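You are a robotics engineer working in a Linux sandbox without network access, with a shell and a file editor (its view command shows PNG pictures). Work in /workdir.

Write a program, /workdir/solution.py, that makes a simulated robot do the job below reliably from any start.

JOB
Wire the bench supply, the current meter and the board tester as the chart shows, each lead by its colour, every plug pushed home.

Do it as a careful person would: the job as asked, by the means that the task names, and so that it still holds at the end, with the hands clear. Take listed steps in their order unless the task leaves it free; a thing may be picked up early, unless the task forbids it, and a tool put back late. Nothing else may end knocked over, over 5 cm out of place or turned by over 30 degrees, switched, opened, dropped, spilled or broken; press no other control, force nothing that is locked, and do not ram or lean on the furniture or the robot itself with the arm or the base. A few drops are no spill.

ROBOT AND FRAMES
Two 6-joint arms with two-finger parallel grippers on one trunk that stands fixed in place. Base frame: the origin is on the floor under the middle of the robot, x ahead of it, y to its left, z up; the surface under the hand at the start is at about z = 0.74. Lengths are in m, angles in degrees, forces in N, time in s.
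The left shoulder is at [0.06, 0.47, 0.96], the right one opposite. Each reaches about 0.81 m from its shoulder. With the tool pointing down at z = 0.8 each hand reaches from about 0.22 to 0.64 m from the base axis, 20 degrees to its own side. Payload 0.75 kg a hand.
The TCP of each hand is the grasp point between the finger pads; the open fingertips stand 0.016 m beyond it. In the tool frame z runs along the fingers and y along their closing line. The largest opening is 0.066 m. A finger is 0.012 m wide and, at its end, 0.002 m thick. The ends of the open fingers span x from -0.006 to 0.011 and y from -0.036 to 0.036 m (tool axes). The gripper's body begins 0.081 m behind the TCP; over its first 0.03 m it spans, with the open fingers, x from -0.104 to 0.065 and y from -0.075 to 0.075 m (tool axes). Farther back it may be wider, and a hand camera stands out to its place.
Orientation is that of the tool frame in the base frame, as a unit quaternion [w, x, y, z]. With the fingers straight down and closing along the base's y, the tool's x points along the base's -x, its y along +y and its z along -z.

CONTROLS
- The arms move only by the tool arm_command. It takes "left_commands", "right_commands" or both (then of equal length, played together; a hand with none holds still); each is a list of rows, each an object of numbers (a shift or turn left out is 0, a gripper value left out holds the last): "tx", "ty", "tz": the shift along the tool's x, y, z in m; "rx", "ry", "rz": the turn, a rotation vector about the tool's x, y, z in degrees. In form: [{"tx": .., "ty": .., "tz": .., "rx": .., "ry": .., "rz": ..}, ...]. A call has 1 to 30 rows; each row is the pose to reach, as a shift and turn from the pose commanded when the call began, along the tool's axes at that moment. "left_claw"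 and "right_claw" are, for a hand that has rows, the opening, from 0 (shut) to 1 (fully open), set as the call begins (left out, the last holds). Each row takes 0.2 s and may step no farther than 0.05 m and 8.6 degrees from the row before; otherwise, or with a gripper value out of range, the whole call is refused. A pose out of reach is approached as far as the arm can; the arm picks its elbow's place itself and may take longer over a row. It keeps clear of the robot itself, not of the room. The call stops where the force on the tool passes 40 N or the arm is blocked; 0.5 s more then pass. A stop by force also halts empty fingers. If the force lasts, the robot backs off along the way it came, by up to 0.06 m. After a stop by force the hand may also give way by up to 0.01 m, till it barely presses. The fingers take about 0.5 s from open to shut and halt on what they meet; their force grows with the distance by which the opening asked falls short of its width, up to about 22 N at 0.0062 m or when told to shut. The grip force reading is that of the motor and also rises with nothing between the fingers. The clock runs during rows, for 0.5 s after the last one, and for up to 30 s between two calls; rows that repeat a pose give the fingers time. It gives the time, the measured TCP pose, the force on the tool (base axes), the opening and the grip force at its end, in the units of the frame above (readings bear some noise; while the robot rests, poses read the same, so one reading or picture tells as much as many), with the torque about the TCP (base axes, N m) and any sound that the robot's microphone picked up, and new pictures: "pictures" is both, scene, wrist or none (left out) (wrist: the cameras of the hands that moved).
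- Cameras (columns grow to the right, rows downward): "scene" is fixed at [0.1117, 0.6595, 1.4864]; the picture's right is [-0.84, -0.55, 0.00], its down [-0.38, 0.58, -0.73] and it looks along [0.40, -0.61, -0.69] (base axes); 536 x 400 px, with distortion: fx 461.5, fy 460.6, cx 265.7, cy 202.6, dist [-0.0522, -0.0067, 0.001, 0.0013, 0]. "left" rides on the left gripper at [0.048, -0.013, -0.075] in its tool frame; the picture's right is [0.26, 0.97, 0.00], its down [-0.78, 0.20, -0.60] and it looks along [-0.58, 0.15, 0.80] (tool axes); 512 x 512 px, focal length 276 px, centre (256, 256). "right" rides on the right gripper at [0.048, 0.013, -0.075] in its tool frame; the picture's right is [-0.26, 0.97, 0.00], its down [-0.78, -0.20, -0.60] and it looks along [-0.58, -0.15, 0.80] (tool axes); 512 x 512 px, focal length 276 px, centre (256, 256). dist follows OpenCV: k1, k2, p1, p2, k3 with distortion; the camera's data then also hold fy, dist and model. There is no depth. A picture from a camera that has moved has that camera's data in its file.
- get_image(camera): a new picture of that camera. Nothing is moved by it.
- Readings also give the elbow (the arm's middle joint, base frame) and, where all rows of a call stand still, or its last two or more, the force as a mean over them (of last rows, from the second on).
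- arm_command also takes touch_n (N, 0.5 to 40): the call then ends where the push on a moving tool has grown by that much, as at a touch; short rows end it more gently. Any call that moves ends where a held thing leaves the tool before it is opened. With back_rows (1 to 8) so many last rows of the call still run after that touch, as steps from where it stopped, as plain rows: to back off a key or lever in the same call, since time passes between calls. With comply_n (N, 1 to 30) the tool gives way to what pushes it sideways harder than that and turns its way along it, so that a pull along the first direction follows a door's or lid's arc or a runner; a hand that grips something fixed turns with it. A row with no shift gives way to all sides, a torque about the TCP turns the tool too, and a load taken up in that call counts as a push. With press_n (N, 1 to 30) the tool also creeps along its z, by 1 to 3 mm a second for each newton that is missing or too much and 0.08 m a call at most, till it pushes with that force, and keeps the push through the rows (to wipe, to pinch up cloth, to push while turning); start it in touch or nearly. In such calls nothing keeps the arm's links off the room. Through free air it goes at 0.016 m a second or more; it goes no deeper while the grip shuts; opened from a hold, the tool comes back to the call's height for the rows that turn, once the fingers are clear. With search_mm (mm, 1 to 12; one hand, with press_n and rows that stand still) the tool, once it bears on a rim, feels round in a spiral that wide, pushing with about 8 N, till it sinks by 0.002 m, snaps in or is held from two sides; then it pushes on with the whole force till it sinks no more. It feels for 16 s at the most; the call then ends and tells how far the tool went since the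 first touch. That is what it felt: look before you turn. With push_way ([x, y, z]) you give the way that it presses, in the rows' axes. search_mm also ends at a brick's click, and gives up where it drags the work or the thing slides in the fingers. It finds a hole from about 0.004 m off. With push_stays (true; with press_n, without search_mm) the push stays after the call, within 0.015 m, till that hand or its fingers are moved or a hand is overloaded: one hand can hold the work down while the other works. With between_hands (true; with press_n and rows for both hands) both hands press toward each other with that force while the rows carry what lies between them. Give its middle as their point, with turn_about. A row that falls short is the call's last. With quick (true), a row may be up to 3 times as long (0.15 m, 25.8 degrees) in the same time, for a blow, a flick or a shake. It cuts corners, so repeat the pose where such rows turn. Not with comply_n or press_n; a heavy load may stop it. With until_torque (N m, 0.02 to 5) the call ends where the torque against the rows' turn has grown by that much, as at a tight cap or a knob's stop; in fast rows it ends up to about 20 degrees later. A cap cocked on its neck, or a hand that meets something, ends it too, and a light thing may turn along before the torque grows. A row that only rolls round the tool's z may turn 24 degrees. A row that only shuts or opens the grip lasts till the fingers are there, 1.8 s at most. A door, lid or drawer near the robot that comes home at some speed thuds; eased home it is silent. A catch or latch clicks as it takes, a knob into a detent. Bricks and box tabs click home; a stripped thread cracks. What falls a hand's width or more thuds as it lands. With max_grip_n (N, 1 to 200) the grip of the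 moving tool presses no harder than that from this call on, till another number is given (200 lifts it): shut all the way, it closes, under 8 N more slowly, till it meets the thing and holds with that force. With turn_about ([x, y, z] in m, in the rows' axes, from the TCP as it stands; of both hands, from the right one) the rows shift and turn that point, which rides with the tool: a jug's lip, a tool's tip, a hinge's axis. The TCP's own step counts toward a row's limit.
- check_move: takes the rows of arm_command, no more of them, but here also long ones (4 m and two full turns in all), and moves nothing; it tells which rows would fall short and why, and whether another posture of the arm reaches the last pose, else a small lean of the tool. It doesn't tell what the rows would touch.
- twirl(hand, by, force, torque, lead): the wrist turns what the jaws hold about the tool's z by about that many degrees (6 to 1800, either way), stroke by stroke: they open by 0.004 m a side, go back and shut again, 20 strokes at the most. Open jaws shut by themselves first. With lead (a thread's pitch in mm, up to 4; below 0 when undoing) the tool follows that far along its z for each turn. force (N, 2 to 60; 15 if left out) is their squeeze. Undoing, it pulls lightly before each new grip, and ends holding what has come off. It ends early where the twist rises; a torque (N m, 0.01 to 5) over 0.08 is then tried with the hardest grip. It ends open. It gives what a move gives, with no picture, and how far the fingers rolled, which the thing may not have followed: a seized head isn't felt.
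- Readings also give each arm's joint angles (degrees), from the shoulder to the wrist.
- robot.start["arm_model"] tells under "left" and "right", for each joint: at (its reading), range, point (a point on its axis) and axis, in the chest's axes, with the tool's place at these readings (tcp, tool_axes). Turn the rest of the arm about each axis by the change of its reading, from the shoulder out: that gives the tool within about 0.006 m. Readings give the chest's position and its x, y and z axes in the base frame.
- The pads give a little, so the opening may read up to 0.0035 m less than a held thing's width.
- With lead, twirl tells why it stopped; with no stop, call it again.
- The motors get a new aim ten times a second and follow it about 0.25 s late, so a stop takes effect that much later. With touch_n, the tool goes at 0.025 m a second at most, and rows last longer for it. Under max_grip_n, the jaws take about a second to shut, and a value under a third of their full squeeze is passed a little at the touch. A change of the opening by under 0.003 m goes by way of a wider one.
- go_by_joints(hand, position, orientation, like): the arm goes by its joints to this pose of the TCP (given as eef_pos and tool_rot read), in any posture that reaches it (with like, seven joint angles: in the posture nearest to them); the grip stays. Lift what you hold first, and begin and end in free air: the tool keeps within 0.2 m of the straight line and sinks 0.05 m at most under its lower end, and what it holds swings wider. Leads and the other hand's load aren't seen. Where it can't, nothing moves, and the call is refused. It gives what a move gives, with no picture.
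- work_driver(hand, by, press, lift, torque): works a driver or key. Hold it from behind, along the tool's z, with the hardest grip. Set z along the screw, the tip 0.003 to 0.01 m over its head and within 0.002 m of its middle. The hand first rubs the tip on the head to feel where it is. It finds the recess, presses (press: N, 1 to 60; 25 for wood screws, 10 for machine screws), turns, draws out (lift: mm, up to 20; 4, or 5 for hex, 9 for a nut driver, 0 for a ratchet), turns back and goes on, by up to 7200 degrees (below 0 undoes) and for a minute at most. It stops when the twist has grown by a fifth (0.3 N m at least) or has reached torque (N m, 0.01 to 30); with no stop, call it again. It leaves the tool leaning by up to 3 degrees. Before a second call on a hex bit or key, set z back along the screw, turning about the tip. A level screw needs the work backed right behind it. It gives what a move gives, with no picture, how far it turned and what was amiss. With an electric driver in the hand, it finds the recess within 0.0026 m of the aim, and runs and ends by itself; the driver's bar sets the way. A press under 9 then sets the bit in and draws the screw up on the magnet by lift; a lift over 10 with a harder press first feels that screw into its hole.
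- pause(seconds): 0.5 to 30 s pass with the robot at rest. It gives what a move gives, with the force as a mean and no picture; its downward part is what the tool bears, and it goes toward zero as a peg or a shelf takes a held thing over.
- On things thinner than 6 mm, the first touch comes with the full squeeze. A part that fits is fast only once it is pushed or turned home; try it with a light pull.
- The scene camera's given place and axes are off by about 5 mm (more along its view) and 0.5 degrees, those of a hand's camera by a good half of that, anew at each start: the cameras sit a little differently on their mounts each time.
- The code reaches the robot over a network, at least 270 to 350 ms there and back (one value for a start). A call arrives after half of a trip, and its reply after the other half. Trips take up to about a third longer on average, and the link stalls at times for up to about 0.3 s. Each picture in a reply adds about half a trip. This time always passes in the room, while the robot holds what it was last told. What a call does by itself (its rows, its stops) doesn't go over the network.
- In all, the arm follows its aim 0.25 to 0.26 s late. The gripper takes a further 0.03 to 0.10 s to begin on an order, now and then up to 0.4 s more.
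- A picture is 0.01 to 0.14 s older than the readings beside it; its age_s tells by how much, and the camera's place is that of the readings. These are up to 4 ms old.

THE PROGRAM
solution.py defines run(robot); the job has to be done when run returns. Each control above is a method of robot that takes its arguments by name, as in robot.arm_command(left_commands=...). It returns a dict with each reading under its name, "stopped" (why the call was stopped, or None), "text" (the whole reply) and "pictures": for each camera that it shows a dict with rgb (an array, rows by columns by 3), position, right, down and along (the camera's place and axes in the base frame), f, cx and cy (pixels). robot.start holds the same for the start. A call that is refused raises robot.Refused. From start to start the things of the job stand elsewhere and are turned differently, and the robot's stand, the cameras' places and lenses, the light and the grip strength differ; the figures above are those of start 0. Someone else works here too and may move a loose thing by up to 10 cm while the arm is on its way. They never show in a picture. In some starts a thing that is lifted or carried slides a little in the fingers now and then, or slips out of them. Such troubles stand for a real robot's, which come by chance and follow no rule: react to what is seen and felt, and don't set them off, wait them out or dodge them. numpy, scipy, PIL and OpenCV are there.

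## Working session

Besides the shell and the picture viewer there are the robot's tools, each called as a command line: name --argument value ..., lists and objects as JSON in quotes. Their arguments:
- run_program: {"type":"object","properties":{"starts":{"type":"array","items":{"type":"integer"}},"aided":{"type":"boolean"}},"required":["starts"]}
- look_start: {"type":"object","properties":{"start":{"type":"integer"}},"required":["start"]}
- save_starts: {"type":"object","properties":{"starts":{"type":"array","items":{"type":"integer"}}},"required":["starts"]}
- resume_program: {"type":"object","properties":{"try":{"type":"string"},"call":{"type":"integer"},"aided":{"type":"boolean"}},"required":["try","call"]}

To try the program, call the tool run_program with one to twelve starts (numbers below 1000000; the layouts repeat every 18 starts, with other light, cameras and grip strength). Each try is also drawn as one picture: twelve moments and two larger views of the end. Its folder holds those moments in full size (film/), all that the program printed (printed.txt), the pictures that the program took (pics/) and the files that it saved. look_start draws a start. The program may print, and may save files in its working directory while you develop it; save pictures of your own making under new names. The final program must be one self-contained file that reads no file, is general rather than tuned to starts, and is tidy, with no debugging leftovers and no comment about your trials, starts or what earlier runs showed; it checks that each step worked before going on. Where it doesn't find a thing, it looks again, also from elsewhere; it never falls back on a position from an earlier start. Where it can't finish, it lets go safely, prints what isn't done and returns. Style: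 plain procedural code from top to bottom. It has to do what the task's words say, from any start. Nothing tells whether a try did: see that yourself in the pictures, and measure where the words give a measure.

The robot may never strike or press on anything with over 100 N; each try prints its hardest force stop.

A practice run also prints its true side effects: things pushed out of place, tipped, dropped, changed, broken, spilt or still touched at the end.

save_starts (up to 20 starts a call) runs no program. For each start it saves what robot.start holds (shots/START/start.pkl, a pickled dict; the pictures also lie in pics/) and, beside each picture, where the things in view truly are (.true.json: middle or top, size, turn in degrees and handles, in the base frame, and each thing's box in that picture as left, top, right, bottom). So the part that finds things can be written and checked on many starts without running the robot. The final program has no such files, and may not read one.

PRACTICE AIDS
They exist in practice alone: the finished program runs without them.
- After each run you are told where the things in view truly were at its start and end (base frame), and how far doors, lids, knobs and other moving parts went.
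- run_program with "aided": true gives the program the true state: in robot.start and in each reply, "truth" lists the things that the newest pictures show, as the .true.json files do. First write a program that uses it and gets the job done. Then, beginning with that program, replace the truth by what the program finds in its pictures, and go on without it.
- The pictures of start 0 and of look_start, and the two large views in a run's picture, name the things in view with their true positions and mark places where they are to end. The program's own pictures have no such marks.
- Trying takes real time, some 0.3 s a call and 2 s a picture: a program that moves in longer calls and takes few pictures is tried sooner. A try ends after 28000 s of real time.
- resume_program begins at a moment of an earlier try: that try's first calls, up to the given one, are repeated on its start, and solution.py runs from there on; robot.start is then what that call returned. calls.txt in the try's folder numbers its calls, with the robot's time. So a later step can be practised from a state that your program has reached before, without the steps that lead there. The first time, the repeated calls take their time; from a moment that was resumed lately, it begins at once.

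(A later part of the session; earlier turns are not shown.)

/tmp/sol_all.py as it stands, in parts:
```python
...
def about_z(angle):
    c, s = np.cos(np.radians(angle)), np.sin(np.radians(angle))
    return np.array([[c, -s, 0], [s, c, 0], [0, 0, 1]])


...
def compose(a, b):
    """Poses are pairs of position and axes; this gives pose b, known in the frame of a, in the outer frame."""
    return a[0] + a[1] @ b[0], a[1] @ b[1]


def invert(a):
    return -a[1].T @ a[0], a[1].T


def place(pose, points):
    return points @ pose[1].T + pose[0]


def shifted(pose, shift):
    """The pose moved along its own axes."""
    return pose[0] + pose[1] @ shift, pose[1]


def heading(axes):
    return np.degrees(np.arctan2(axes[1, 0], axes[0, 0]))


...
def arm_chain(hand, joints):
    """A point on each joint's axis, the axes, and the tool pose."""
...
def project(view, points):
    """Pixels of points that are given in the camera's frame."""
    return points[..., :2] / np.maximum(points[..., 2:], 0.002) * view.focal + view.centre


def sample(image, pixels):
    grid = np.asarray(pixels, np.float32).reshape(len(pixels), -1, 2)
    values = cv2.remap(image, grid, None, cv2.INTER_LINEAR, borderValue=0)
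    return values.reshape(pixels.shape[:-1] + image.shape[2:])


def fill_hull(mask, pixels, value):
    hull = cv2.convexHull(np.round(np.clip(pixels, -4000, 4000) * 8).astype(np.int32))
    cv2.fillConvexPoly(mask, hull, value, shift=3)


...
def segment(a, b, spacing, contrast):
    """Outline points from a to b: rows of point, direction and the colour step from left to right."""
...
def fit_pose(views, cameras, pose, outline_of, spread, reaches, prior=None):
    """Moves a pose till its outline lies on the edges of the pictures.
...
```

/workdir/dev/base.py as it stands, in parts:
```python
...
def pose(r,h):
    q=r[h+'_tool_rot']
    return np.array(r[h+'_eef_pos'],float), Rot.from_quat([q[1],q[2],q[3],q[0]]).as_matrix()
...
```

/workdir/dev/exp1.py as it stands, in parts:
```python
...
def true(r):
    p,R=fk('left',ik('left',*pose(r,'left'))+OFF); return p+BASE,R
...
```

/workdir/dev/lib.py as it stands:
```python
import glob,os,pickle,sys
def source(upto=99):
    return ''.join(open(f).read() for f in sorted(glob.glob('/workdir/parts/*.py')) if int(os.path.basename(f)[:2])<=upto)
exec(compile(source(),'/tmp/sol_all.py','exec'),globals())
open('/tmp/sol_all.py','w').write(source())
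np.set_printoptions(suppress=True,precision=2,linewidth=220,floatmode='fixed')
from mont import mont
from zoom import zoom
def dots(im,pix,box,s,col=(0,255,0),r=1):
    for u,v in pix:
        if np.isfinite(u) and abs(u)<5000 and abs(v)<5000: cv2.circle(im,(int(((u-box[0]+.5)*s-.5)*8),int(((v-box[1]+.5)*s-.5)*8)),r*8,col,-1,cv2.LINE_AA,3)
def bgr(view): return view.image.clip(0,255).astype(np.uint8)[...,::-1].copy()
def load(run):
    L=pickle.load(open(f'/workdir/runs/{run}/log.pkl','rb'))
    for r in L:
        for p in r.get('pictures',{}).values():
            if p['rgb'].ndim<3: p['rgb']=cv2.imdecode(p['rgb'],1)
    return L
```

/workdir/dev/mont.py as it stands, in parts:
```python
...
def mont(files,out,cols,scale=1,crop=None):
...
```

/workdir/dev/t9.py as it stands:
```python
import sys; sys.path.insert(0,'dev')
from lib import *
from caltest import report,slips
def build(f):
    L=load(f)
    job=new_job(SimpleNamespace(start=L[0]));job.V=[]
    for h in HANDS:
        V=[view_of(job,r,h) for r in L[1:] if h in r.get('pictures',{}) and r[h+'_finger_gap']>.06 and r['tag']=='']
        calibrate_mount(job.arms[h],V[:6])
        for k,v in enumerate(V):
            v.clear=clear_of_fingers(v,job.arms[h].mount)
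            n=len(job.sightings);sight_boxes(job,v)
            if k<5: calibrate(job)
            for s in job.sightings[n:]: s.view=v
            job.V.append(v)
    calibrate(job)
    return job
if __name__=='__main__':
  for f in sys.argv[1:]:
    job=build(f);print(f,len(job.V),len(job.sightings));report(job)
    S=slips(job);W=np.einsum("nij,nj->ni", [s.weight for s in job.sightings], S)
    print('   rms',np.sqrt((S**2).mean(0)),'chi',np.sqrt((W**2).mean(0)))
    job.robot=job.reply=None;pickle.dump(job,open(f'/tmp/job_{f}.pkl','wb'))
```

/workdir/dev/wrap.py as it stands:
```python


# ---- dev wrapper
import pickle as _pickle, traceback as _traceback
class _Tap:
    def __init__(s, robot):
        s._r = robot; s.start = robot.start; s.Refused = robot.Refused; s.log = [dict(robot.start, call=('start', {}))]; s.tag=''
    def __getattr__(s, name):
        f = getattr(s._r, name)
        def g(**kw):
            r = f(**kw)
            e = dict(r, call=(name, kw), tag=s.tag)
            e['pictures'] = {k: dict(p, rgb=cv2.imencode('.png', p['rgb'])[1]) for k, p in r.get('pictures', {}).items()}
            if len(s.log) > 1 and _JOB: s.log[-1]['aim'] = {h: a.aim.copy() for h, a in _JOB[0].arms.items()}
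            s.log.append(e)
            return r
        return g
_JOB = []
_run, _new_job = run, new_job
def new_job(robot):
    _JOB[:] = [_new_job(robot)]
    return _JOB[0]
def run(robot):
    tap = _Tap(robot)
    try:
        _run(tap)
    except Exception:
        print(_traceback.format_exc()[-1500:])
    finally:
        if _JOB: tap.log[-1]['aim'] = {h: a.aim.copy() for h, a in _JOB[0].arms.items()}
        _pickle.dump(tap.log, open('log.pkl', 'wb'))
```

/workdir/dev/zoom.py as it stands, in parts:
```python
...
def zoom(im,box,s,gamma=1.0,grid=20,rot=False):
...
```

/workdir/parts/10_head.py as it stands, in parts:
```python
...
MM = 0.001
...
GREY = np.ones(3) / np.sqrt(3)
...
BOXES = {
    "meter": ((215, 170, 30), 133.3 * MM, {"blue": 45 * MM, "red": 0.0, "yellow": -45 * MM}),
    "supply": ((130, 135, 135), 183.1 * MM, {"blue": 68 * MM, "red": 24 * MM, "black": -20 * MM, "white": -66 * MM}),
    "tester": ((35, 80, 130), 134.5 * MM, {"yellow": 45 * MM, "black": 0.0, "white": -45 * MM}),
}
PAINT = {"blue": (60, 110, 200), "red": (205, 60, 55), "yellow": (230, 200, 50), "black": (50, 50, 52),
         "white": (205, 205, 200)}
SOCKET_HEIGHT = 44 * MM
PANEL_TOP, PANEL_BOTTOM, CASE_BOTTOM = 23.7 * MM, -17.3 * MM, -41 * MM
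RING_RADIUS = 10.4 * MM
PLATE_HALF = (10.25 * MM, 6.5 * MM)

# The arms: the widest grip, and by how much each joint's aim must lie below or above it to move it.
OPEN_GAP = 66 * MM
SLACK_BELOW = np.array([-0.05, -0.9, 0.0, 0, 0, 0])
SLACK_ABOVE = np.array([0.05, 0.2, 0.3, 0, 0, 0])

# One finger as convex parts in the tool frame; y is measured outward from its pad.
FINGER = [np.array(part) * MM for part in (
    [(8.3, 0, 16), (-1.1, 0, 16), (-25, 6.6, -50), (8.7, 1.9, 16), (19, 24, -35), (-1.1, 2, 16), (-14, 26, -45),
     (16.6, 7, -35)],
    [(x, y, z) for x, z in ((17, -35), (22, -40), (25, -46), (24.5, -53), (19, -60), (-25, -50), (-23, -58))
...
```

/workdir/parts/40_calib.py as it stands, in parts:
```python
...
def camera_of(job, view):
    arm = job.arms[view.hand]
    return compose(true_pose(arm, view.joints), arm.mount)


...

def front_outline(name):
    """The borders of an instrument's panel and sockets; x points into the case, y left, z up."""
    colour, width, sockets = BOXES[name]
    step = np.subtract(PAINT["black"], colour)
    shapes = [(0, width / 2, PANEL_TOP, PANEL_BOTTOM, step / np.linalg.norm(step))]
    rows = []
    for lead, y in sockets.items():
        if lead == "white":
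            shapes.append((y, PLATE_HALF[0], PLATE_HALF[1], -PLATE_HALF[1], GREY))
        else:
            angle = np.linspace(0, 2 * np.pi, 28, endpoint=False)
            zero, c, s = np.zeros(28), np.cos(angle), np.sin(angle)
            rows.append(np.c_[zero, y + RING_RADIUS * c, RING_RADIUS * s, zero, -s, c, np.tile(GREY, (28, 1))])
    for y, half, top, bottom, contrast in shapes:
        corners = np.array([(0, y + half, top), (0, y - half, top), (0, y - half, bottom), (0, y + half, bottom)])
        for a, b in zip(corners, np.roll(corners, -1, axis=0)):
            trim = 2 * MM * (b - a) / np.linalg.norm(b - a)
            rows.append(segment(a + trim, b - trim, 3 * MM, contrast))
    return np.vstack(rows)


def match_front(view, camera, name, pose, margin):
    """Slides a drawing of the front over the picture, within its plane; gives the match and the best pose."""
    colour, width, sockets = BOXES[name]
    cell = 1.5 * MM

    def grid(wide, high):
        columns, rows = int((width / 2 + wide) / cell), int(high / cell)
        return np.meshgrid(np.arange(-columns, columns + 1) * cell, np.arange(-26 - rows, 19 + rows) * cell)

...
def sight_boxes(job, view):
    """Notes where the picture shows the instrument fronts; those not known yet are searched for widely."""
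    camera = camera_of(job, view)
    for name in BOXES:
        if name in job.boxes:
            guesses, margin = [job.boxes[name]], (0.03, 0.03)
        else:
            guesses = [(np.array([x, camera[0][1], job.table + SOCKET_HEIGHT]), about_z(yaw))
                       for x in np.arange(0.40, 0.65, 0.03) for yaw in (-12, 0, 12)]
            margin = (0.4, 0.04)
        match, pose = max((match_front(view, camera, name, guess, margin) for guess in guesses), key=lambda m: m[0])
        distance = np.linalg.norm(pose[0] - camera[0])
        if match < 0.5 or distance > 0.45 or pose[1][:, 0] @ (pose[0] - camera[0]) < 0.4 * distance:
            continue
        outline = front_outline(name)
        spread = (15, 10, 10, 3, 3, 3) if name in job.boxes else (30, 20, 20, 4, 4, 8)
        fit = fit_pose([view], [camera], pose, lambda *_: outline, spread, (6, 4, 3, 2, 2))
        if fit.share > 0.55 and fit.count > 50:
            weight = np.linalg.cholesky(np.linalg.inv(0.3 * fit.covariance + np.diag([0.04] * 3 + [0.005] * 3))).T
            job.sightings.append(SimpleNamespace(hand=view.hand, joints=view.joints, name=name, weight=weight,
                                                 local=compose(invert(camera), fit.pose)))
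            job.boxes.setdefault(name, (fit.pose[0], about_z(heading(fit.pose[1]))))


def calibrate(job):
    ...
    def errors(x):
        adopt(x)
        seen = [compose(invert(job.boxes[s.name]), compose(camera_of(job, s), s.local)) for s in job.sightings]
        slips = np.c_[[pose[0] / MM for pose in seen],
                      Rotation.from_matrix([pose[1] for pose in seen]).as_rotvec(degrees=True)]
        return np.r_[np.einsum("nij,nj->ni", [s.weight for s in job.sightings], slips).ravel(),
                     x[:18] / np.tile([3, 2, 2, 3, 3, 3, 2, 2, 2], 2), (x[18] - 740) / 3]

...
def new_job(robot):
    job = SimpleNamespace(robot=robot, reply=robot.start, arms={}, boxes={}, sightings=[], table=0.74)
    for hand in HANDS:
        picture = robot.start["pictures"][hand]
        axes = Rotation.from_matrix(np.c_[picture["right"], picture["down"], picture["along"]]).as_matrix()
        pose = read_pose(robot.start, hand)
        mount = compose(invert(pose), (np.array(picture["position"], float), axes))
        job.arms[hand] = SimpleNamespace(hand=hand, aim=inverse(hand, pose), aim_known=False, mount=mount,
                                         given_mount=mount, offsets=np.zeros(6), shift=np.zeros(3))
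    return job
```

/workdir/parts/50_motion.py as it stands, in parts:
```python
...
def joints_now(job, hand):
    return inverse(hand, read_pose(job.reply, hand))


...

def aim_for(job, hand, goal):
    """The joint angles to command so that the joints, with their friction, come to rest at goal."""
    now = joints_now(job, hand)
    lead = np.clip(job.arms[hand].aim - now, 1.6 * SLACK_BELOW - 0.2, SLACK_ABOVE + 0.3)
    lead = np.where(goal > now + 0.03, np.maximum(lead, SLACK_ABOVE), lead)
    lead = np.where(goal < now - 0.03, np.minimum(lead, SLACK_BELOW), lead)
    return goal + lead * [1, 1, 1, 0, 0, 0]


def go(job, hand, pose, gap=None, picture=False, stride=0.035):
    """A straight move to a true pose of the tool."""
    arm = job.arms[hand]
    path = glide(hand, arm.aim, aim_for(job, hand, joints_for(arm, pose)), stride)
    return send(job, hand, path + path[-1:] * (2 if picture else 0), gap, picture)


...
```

```bash
cd /workdir; python3 - <<'E'
s=open('parts/10_head.py').read()
s=s.replace("133.3 * MM","134 * MM").replace("183.1 * MM","184 * MM").replace("134.5 * MM","134 * MM")
s=s.replace("PANEL_TOP, PANEL_BOTTOM, CASE_BOTTOM = 23.7 * MM, -17.3 * MM, -41 * MM","PANEL_TOP, PANEL_BOTTOM = 23.9 * MM, -17.8 * MM")
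s=s.replace("RING_RADIUS = 10.4","RING_RADIUS = 10.6").replace("(10.25 * MM, 6.5 * MM)","(10.4 * MM, 6.45 * MM)")
s=s.replace("[(8.3, 0, 16), (-1.1, 0, 16), (-25, 6.6, -50), (8.7, 1.9, 16), (19, 24, -35), (-1.1, 2, 16), (-14, 26, -45),\n     (16.6, 7, -35)]","[(7.8, 0, 16.2), (-1.6, 0, 16.2), (-25.5, 6.6, -49.8), (8.2, 1.9, 16.2), (18.5, 24, -34.8), (-1.6, 2, 16.2),\n     (-14, 26, -45), (16, 7, -35)]")
s=s.replace("""# The arms: the widest grip, and by how much each joint's aim must lie below or above it to move it.
OPEN_GAP = 66 * MM
SLACK_BELOW = np.array([-0.05, -0.9, 0.0, 0, 0, 0])
SLACK_ABOVE = np.array([0.05, 0.2, 0.3, 0, 0, 0])
""","""OPEN_GAP = 66 * MM
""")
open('parts/10_head.py','w').write(s)
s=open('parts/40_calib.py').read()
a=s.index('def front_outline');b=s.index('def match_front')
s=s[:a]+'''def front_outline(name):
    """The borders of an instrument's panel and sockets; x points into the case, y left, z up."""
    colour, width, sockets = BOXES[name]
    step = np.subtract(PAINT["black"], colour)
    step, half = step / np.linalg.norm(step), width / 2 - 3 * MM
    rows = [segment((0, half, PANEL_TOP), (0, -half, PANEL_TOP), 5 * MM, step),
            segment((0, -half, PANEL_BOTTOM), (0, half, PANEL_BOTTOM), 5 * MM, step)]
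    for lead, y in sockets.items():
        if lead == "white":
            corners = np.array([(0, 1, 1), (0, -1, 1), (0, -1, -1), (0, 1, -1)]) * (0, *PLATE_HALF)
        else:
            angle = np.linspace(0, 2 * np.pi, 28, endpoint=False)
            corners = RING_RADIUS * 1.006 * np.c_[0 * angle, np.cos(angle), np.sin(angle)]
        corners = corners + (-0.3 * MM, y, 0)
        for a, b in zip(corners, np.roll(corners, -1, axis=0)):
            rows.append(segment(0.85 * a + 0.15 * b, 0.15 * a + 0.85 * b, 2 * MM, GREY))
    return np.vstack(rows)


'''+s[b:]
s=s.replace("[3, 2, 2, 3, 3, 3, 2, 2, 2]","[1, 0.5, 0.5, 3, 2, 3, 3, 3, 3]").replace("(x[18] - 740) / 3]","(x[18] - 740) / 2]")
s=s.replace("fit.share > 0.55 and fit.count > 50","fit.share > 0.65 and fit.count > 0.4 * len(outline)")
open('parts/40_calib.py','w').write(s)
s=open('parts/50_motion.py').read()
a=s.index('def aim_for');b=s.index('def go(')
s=s[:a]+'''def slack(hand, joints):
    """By how much each joint's aim must differ from its angle to turn it down, and to turn it up."""
    points = arm_chain(hand, joints)[0]
    reach = np.linalg.norm((points[3] - points[0])[:2])
    return (np.array([-0.08, 0.3 - 4.3 * reach, -0.55, -0.15, -0.1, -0.15]),
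            np.array([0.06, 0.15 - 1.15 * reach, -0.08, 0.15, 0.1, 0.15]))


def aim_for(job, hand, goal):
    """The joint angles to command so that the joints, with their weight and friction, come to rest at goal."""
    now = joints_now(job, hand)
    down, up = slack(hand, goal)
    lead = np.clip(job.arms[hand].aim - now, down - 0.5, up + 0.4)
    lead = np.where(np.abs(goal - now) > 2, (down + up) / 2, lead)
    lead = np.where(goal > now + 0.02, np.maximum(lead, up), lead)
    return goal + np.where(goal < now - 0.02, np.minimum(lead, down), lead)


'''+s[b:]
open('parts/50_motion.py','w').write(s)
E
python3 dev/t9.py 013_start0 013_start4 013_start10
cat > dev/t12.py <<'E'
import sys; sys.path.insert(0,'dev')
from lib import *
import json
def truth(s):
    T={}
    for f in glob.glob(f'/workdir/shots/{s%18}/pics/*.true.json'):
        for t in json.load(open(f))['things']:
            if 'plug' in t['name']: T[(t['name'].split()[0],)+tuple(t['centre'][:2])]=t
    return [(k[0],np.array(t['centre']),t['yaw']) for k,t in sorted(T.items())]
if __name__=='__main__':
  C={}
  for s in (0,4,10):
    job=pickle.load(open(f'/tmp/job_013_start{s}.pkl','rb'))
    for v in job.V:
        cam=camera_of(job,v)
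        for n,c,yaw in truth(s):
            P=place(invert(cam),c[None]);px=project(v,P)[0]
            if P[0,2]>.03 and (px>70).all() and (px<440).all() and sample(v.clear,px[None])[0]>30:
                box=(int(px[0])-70,int(px[1])-50,int(px[0])+70,int(px[1])+50)
                C.setdefault(n,[]).append((P[0,2],zoom(bgr(v),box,2.6,.8,0)[::-1,::-1]))
  ims=[]
  for n in C: ims+=([i for _,i in sorted(C[n],key=lambda a:a[0])]+[np.zeros((9,9,3),np.uint8)]*5)[:5]
  mont(ims,'v/a.png',5)
E
python3 dev/t12.py
```

```text
013_start0 34 38
   left [ 0.55 -0.35 -0.04 -0.00 -1.96 -2.00] [-0.61  0.56 -1.33] [ 1.45 -0.52 -2.83]
   right [-0.61  0.07 -0.54  0.52  0.89 -0.51] [ 0.61 -0.56 -1.27] [ 3.26 -4.82 -5.85]
   0.7411778191662592 {'meter': [495.8, 251.6, -0.4], 'supply': [494.1, 36.7, -0.5], 'tester': [492.5, -178.4, -0.4]}
   rms [0.37 0.47 0.31 0.18 0.49 0.27] chi [0.81 0.94 0.84 0.55 1.20 0.58]
013_start4 34 37
   left [-0.16 -0.30 -0.46  0.81 -0.10 -3.04] [-0.53  1.70 -3.56] [-0.36  2.69 -3.22]
   right [-1.36 -0.10 -0.07  3.74  0.02 -4.04] [ 0.53 -1.70  0.73] [-0.78 -0.96 -1.93]
   0.7410789720832358 {'meter': [543.3, 305.2, -0.2], 'supply': [542.5, 90.1, -0.2], 'tester': [541.9, -125.1, -0.1]}
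   rms [0.48 0.57 0.38 0.22 0.45 0.31] chi [0.68 0.65 0.81 0.72 0.95 0.61]
013_start10 34 38
   left [-0.21  0.10 -0.43  0.98  0.49  1.95] [ 0.57 -0.89 -0.55] [-2.20 -0.05 -1.34]
   right [ 0.91  0.06 -0.18 -3.26  0.25 -0.17] [-0.57  0.89 -0.90] [ 1.91  0.93 -2.55]
   0.7406508288370739 {'meter': [490.8, 202.5, -0.1], 'supply': [490.4, -12.6, -0.1], 'tester': [489.9, -227.3, -0.2]}
   rms [0.39 0.43 0.32 0.16 0.45 0.19] chi [0.71 1.09 0.66 0.51 0.80 0.51]
```

View /workdir/v/a.png

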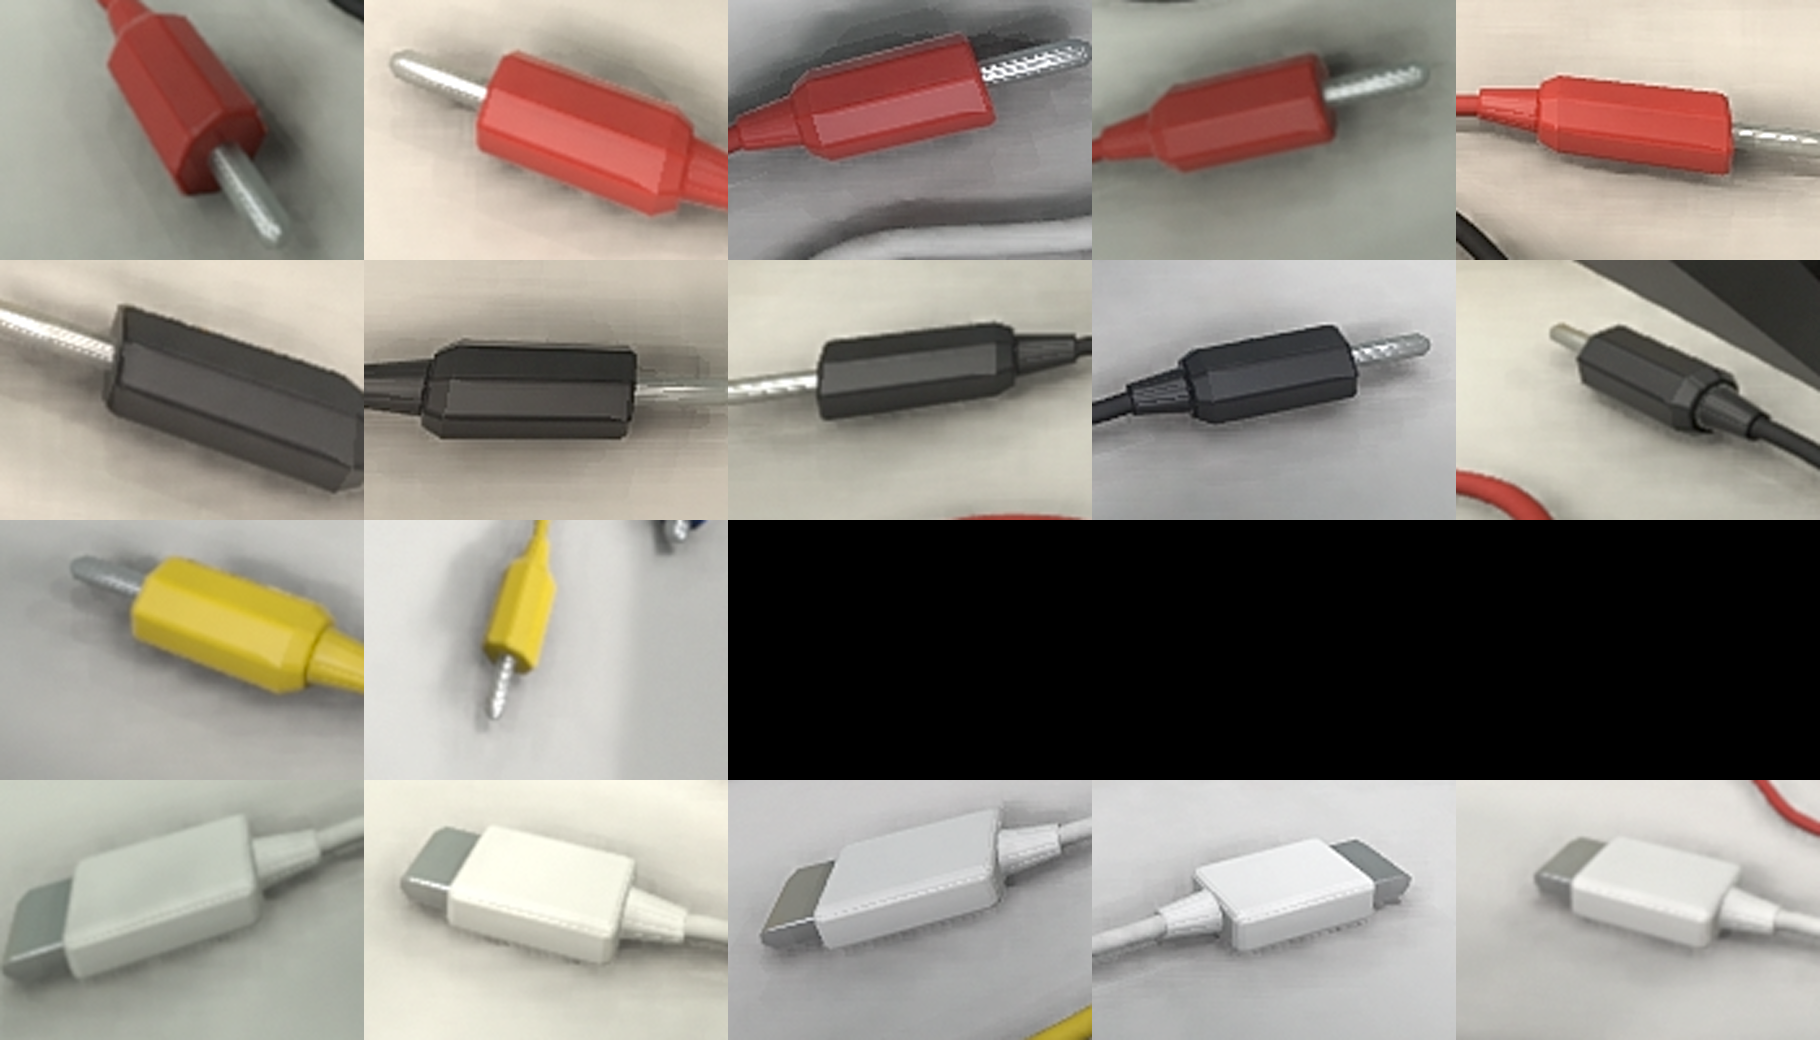

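```bash
cd /workdir
python3 - <<'E'
s=open('/workdir/parts/10_head.py').read()
s=s.replace("OPEN_GAP =","""# A plug's metal, body and boot as cross-sections in mm: place along the plug, half width, half height and
# corner cut. x points to the tip and is zero at the shoulder, which meets the panel when the plug is home.
ROUND_BODY = [[(0, 5.4, 5.4, 3.2), (-0.6, 6, 6, 3.5), (-25, 6, 6, 3.5), (-28, 4.5, 4.5, 2.6)],
              [(-28, 3.4, 3.4, 2), (-38, 2.2, 2.2, 1.3)]]
BANANA = [[(16, 0.8, 0.8, 0.5), (14, 2, 2, 1.2), (0, 2, 2, 1.2)]] + ROUND_BODY
BARREL = [[(10, 1.8, 1.8, 1), (9, 2.7, 2.7, 1.6), (0, 2.7, 2.7, 1.6)]] + ROUND_BODY
USB = [[(11, 5.2, 1.6, 0.4), (9.5, 6, 2.3, 0.5), (0, 6, 2.3, 0.5)],
       [(0, 7.5, 4, 0.8), (-0.5, 8, 4.5, 0.8), (-25, 8, 4.5, 0.8), (-26, 7.2, 3.7, 0.8)],
       [(-26, 3.4, 3.4, 2), (-36, 2.2, 2.2, 1.3)]]
PLUGS = {"black": BANANA, "red": BANANA, "white": USB, "blue": BARREL, "yellow": BANANA}
# The colour step from the surroundings into a plug; zero stands for any step.
TINT = {"red": (0.82, -0.41, -0.41), "yellow": (0.5, 0.3, -0.8), "blue": (-0.63, -0.13, 0.76),
        "black": (-0.58, -0.58, -0.58), "white": (0, 0, 0)}

OPEN_GAP =""")
open('/workdir/parts/10_head.py','w').write(s)
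E
cat > parts/60_plugs.py <<'E'


# ---------------------------------------------------------------- seeing plugs

def plug_size(lead):
    """The length of the metal, and the body's width and height."""
    metal, body, _ = PLUGS[lead]
    return metal[0][0] * MM, 2 * body[1][1] * MM, 2 * body[1][2] * MM


def plug_parts(lead):
    """Corner points of the metal, the body, the boot and a stub of cable."""
    end = PLUGS[lead][2][-1][0]
    return [np.array([(x, a * y, b * z) for x, w, h, cut in sections for y, z in ((w, h - cut), (w - cut, h))
                      for a in (-1, 1) for b in (-1, 1)]) * MM
            for sections in PLUGS[lead] + [[(end, 2, 2, 1), (end - 8, 2.5, 2.5, 1)]]]


def plug_outline(lead, view, local):
    """The visible silhouette of a plug whose pose in the camera's frame is local."""
    parts = plug_parts(lead)
    pixels = [project(view, place(local, part)).astype(np.float32) for part in parts]
    hulls = [cv2.convexHull(p, returnPoints=False)[:, 0] for p in pixels]
    spacing = max(0.7 * MM, 1.5 * local[0][2] / view.focal)
    from_behind = invert(local)[0][0] < 0
    rows = []
    for index in (0, 1, 2) if lead == "white" else (1, 2):
        corners = parts[index][hulls[index]]
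        outline = np.vstack([segment(a, b, spacing, TINT[lead] if index else (0, 0, 0))
                             for a, b in zip(corners, np.roll(corners, -1, axis=0))
                             if np.linalg.norm(b - a) > 0.3 * spacing] or [np.zeros((0, 9))])
        for other in {0, 1, 2, 3} - {index, 0 if from_behind else None}:
            if (index, other) != (0, 1) or from_behind:
                border = pixels[other][hulls[other]]
                side = np.roll(border, -1, axis=0) - border
                offset = project(view, place(local, outline[:, :3]))[:, None] - border
                inward = (side[:, 0] * offset[..., 1] - side[:, 1] * offset[..., 0]) / np.hypot(*side.T)
                outline = outline[inward.min(axis=1) < -1]
        rows.append(outline)
    return np.vstack(rows)


def fit_plug(lead, views, cameras, pose, spread, reaches, prior=None):
    return fit_pose(views, cameras, pose, lambda view, local: plug_outline(lead, view, local), spread, reaches, prior)


def case_corners(name):
    half = BOXES[name][1] / 2 + 2 * MM
    return np.array([(x, y, z) for x in (0, 0.12) for y in (-half, half) for z in (-SOCKET_HEIGHT, 0.028)])


def socket_pose(job, lead, name):
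    return shifted(job.boxes[name], [0, BOXES[name][2][lead], 0])


def top_view(job, view):
    """The picture laid flat on the table at 1 mm a cell, relative to the table's own colour.

    Gives it with the cells that show the table or what lies on it, and the place of cell (0, 0).
    """
    camera = camera_of(job, view)
    free = (view.clear > 3).astype(np.uint8)
    hidden = [place(pose, case_corners(name)) for name, pose in job.boxes.items()]
    hidden += [place(socket_pose(job, *socket), np.vstack(plug_parts(socket[0])[1:]) * 1.2) for socket in job.filled]
    for points in hidden:
        local = place(invert(camera), points)
        if local[:, 2].max() > 0.01:
            fill_hull(free, project(view, local), 0)
    origin = np.array([0.17, np.clip(camera[0][1] - 0.4, -0.6, -0.2)])
    x, y = np.meshgrid(origin[0] + np.arange(450) * MM, origin[1] + np.arange(800) * MM, indexing="ij")
    points = np.dstack([x, y, np.full_like(x, job.table + 5.5 * MM)])
    local = place(invert(camera), points)
    pixels = project(view, local)
    distance = np.linalg.norm(local, axis=2)
    valid = (sample(free, pixels) > 0) & (camera[0][2] - job.table > 0.4 * distance) & (distance < 0.45)
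    image = sample(view.image, pixels) + 4
    if valid.sum() < 500:
        return image, valid & False, origin
    light = image[valid].min(axis=1)
    return image / np.median(image[valid][light >= np.percentile(light, 60)], axis=0), valid, origin


def local_mean(values, valid, width):
    weight = valid.astype(np.float32)
    return cv2.blur(values * weight, (width, width)) / np.maximum(cv2.blur(weight, (width, width)), 1e-3)


def likeness(lead, image, valid):
    """How much each cell of a top view looks like this lead, or like the USB plug's metal, from 0 to 1."""
    red, green, blue = np.moveaxis(image, 2, 0)
    most, least = image.max(axis=2), image.min(axis=2)
    if lead == "red":
        value = ((red - np.maximum(green, blue)) / most - 0.25) / 0.2
    elif lead == "yellow":
        value = ((np.minimum(red, green) - blue) / most - 0.3) / 0.2
    elif lead == "blue":
        value = ((blue - red) / most - 0.25) / 0.2
    elif lead == "black":
        value = np.minimum((0.58 - most) / 0.15, (0.2 - most + least) / 0.08)
    else:
        plain = valid & (least > 0.42) & (most - least < 0.2 * most)
        if lead == "white":
            value = plain * (green / np.maximum(local_mean(green, plain, 25), 0.1) - 0.98) / 0.05
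        else:
            value = (least > 0.27) * (most - least < 0.22 * most) * (0.93 - green / np.maximum(
                local_mean(green, plain, 31), 0.1)) / 0.1
    return np.where(valid, np.clip(value, 0, 1), 0).astype(np.float32)


def plug_guesses(job, lead, image, valid, origin):
    """Rough poses at which a top view shows something with the colour and shape of this lead's plug."""
    paint = cv2.blur(likeness(lead, image, valid), (2, 2), anchor=(0, 0))
    body = [(x, y) for x in (-23, -18, -13, -8, -4) for y in (-4, 0, 4)]
    boot = [(-31, 0), (-35, 0), (-39, 0), (-43, 0)]
    if lead == "white":
        metal = likeness("metal", image, valid)
        seeds, centre = np.argwhere(cv2.blur(metal, (7, 7))[::2, ::2] > 0.7) * 2, 6
        tests = [(paint, body, 1), (paint, boot, 0.6), (metal, [(x, y) for x in (4, 8) for y in (-4, 0, 4)], 1),
                 (1 - metal, [(20, -3), (20, 3), (7, -14), (7, 14)], 0.7),
                 (1 - paint, [(-18, -13), (-18, 13), (-6, -13), (-6, 13), (-34, -7), (-34, 7)], 0.6)]
    else:
        seeds, centre = np.argwhere(cv2.blur(paint, (7, 7))[::2, ::2] > 0.7) * 2, -14
        tests = [(paint, body, 1), (paint, boot, 0.8), (1 - paint, [(7, -4), (7, 4), (9, 0), (13, 0)], 0.9),
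                 (1 - paint, [(-22, -14), (-22, 14), (-6, -14), (-6, 14), (-39, -9), (-39, 9)], 0.9)]
    yaws = np.arange(0, 360, 7.5)
    turns = np.array([about_z(yaw)[:2, :2] for yaw in yaws])
    score = np.ones((len(seeds), len(yaws)))
    for values, probes, needed in tests:
        offsets = np.round(np.einsum("yij,pj->ypi", turns, np.subtract(probes, (centre, 0)))).astype(int) + 60
        cells = seeds[:, None, None] + offsets
        mean = np.pad(values, 60)[cells[..., 0], cells[..., 1]].mean(axis=2)
        score *= np.minimum(mean / needed, 0.9 + 0.1 * mean)
    guesses = []
    while len(seeds) and score.max() > 0.35 and len(guesses) < 5:
        seed, yaw = np.unravel_index(score.argmax(), score.shape)
        position = np.r_[origin + seeds[seed] * MM, job.table + plug_size(lead)[2] / 2]
        guesses.append((float(score.max()), shifted((position, about_z(yaws[yaw])), [-centre * MM, 0, 0])))
        score[np.linalg.norm(seeds - seeds[seed], axis=1) < 16] = 0
    return guesses


def find_plugs(job, view, lead, flat=None):
    """The plugs of this lead that the picture shows lying on the table, the surest first."""
    found = []
    for score, guess in plug_guesses(job, lead, *(flat or top_view(job, view))):
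        camera = camera_of(job, view)
        scale = view.focal / np.linalg.norm(guess[0] - camera[0]) * MM
        fit = fit_plug(lead, [view], [camera], guess, (4, 4, 0.7, 1, 1.5, 8), (2 + 2 * scale, 2 + scale, 2, 2))
        if fit.count > 25:
            found.append(SimpleNamespace(lead=lead, pose=fit.pose, share=fit.share, score=score, count=fit.count))
    return sorted(found, key=lambda plug: -plug.share * plug.score)
E
sed -i 's/sightings=\[\], table=0.74)/sightings=[], table=0.74,\n                          filled=set())/' parts/40_calib.py
cat > dev/t13.py <<'E'
import sys; sys.path.insert(0,'dev')
from lib import *
from t12 import truth
import time
OUT=[]
for s,dx,dy in ((0,0,0),(4,50,50),(10,0,-50)):
    job=pickle.load(open(f'/tmp/job_013_start{s}.pkl','rb'));job.filled=set()
    B=job.boxes['supply'];G=compose(B,invert((np.array([492+dx,40+dy,784])*MM,np.eye(3))))
    T=[(n,place(G,c),y) for n,c,y in truth(s)]
    t=time.time()
    for k,v in enumerate(job.V):
        flat=top_view(job,v)
        for lead in PLUGS:
            F=find_plugs(job,v,lead,flat);hit=set()
            for p in F:
                mid=place(p.pose,np.array([(PLUGS[lead][0][0][0]+PLUGS[lead][2][-1][0])/2*MM,0,0]))
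                d,i=min((np.linalg.norm(mid-c),i) for i,(n,c,y) in enumerate(T) if n==lead)
                e=p.pose[1].T@(mid-T[i][1])/MM;dyaw=(heading(p.pose[1])-T[i][2])%180-90
                ok=d<.006 and abs(dyaw)<12
                if ok:hit.add(i)
                OUT.append(SimpleNamespace(s=s,k=k,lead=lead,ok=ok,p=p,e=e,dyaw=dyaw,i=i,miss=False))
            for i,(n,c,y) in enumerate(T):
                if n==lead and i not in hit:
                    cell=np.round((c[:2]-flat[2])/MM+np.outer([-24,0,24],[-np.sin(np.radians(y)),np.cos(np.radians(y))])).astype(int)
                    if (cell>0).all() and (cell<flat[1].shape).all() and flat[1][cell[:,0],cell[:,1]].all(): OUT.append(SimpleNamespace(s=s,k=k,lead=lead,ok=False,miss=True,c=c,i=i))
    print(s,(time.time()-t)/len(job.V))
pickle.dump(OUT,open('/tmp/det.pkl','wb'))
for lead in PLUGS:
    g=[o for o in OUT if o.lead==lead and o.ok];b=[o for o in OUT if o.lead==lead and not o.ok and not o.miss];m=[o for o in OUT if o.lead==lead and o.miss]
    print(lead,len(g),len(b),len(m),'err',np.mean([np.r_[o.e,o.dyaw] for o in g],0),np.std([np.r_[o.e,o.dyaw] for o in g],0))
    print('  good share',np.percentile([o.p.share for o in g],[0,10,50,90]),'score',np.percentile([o.p.score for o in g],[0,10,50,90]))
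    print('  bad',[(round(o.p.share,2),round(o.p.score,2)) for o in sorted(b,key=lambda o:-o.p.share*o.p.score)[:8]])
    print('  miss',[(o.s,o.k,o.i) for o in m])
E
python3 dev/t13.py
```

```text
0 0.2914142047657686
4 0.28117303988512826
10 0.2800433916204116
black 57 278 3 err [ 0.38 -0.82 -0.51 -0.55] [1.79 2.46 0.38 0.91]
  good share [0.54 0.73 1.00 1.00] score [0.45 0.96 1.00 1.00]
  bad [(0.81, 1.0), (0.76, 0.96), (0.85, 0.84), (0.68, 0.99), (0.67, 0.98), (0.76, 0.83), (0.67, 0.93), (0.63, 0.99)]
  miss [(0, 23, 0), (0, 26, 0), (0, 30, 1)]
red 56 167 0 err [ 0.24  0.40 -0.79 -0.77] [1.32 2.88 0.51 1.22]
  good share [0.52 0.75 0.95 1.00] score [0.66 0.99 1.00 1.00]
  bad [(0.53, 0.95), (0.6, 0.83), (0.44, 0.97), (0.44, 0.91), (0.52, 0.75), (0.5, 0.77), (0.46, 0.78), (0.4, 0.91)]
  miss []
white 13 419 3 err [ 1.61 -0.53  0.04  0.40] [0.82 2.59 0.55 1.59]
  good share [0.50 0.52 0.60 0.80] score [0.74 0.95 1.00 1.00]
  bad [(0.52, 0.8), (0.51, 0.8), (0.48, 0.83), (0.6, 0.67), (0.65, 0.59), (0.57, 0.64), (0.47, 0.76), (0.43, 0.82)]
  miss [(0, 22, 6), (0, 26, 6), (4, 13, 6)]
blue 10 37 0 err [ 1.44  0.35 -0.51  0.54] [2.42 2.15 0.50 1.71]
  good share [0.15 0.42 0.67 0.93] score [0.40 0.49 1.00 1.00]
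  bad [(0.55, 0.99), (0.54, 0.98), (0.55, 0.92), (0.43, 0.94), (0.47, 0.79), (0.42, 0.86), (0.43, 0.8), (0.45, 0.73)]
  miss []
yellow 6 66 0 err [-0.01 -1.16 -0.72 -0.09] [0.90 1.85 0.41 0.72]
  good share [0.64 0.67 0.94 0.98] score [0.89 0.93 0.99 1.00]
  bad [(0.71, 0.69), (0.54, 0.73), (0.51, 0.76), (0.61, 0.56), (0.53, 0.64), (0.76, 0.42), (0.64, 0.47), (0.41, 0.73)]
  miss []
```

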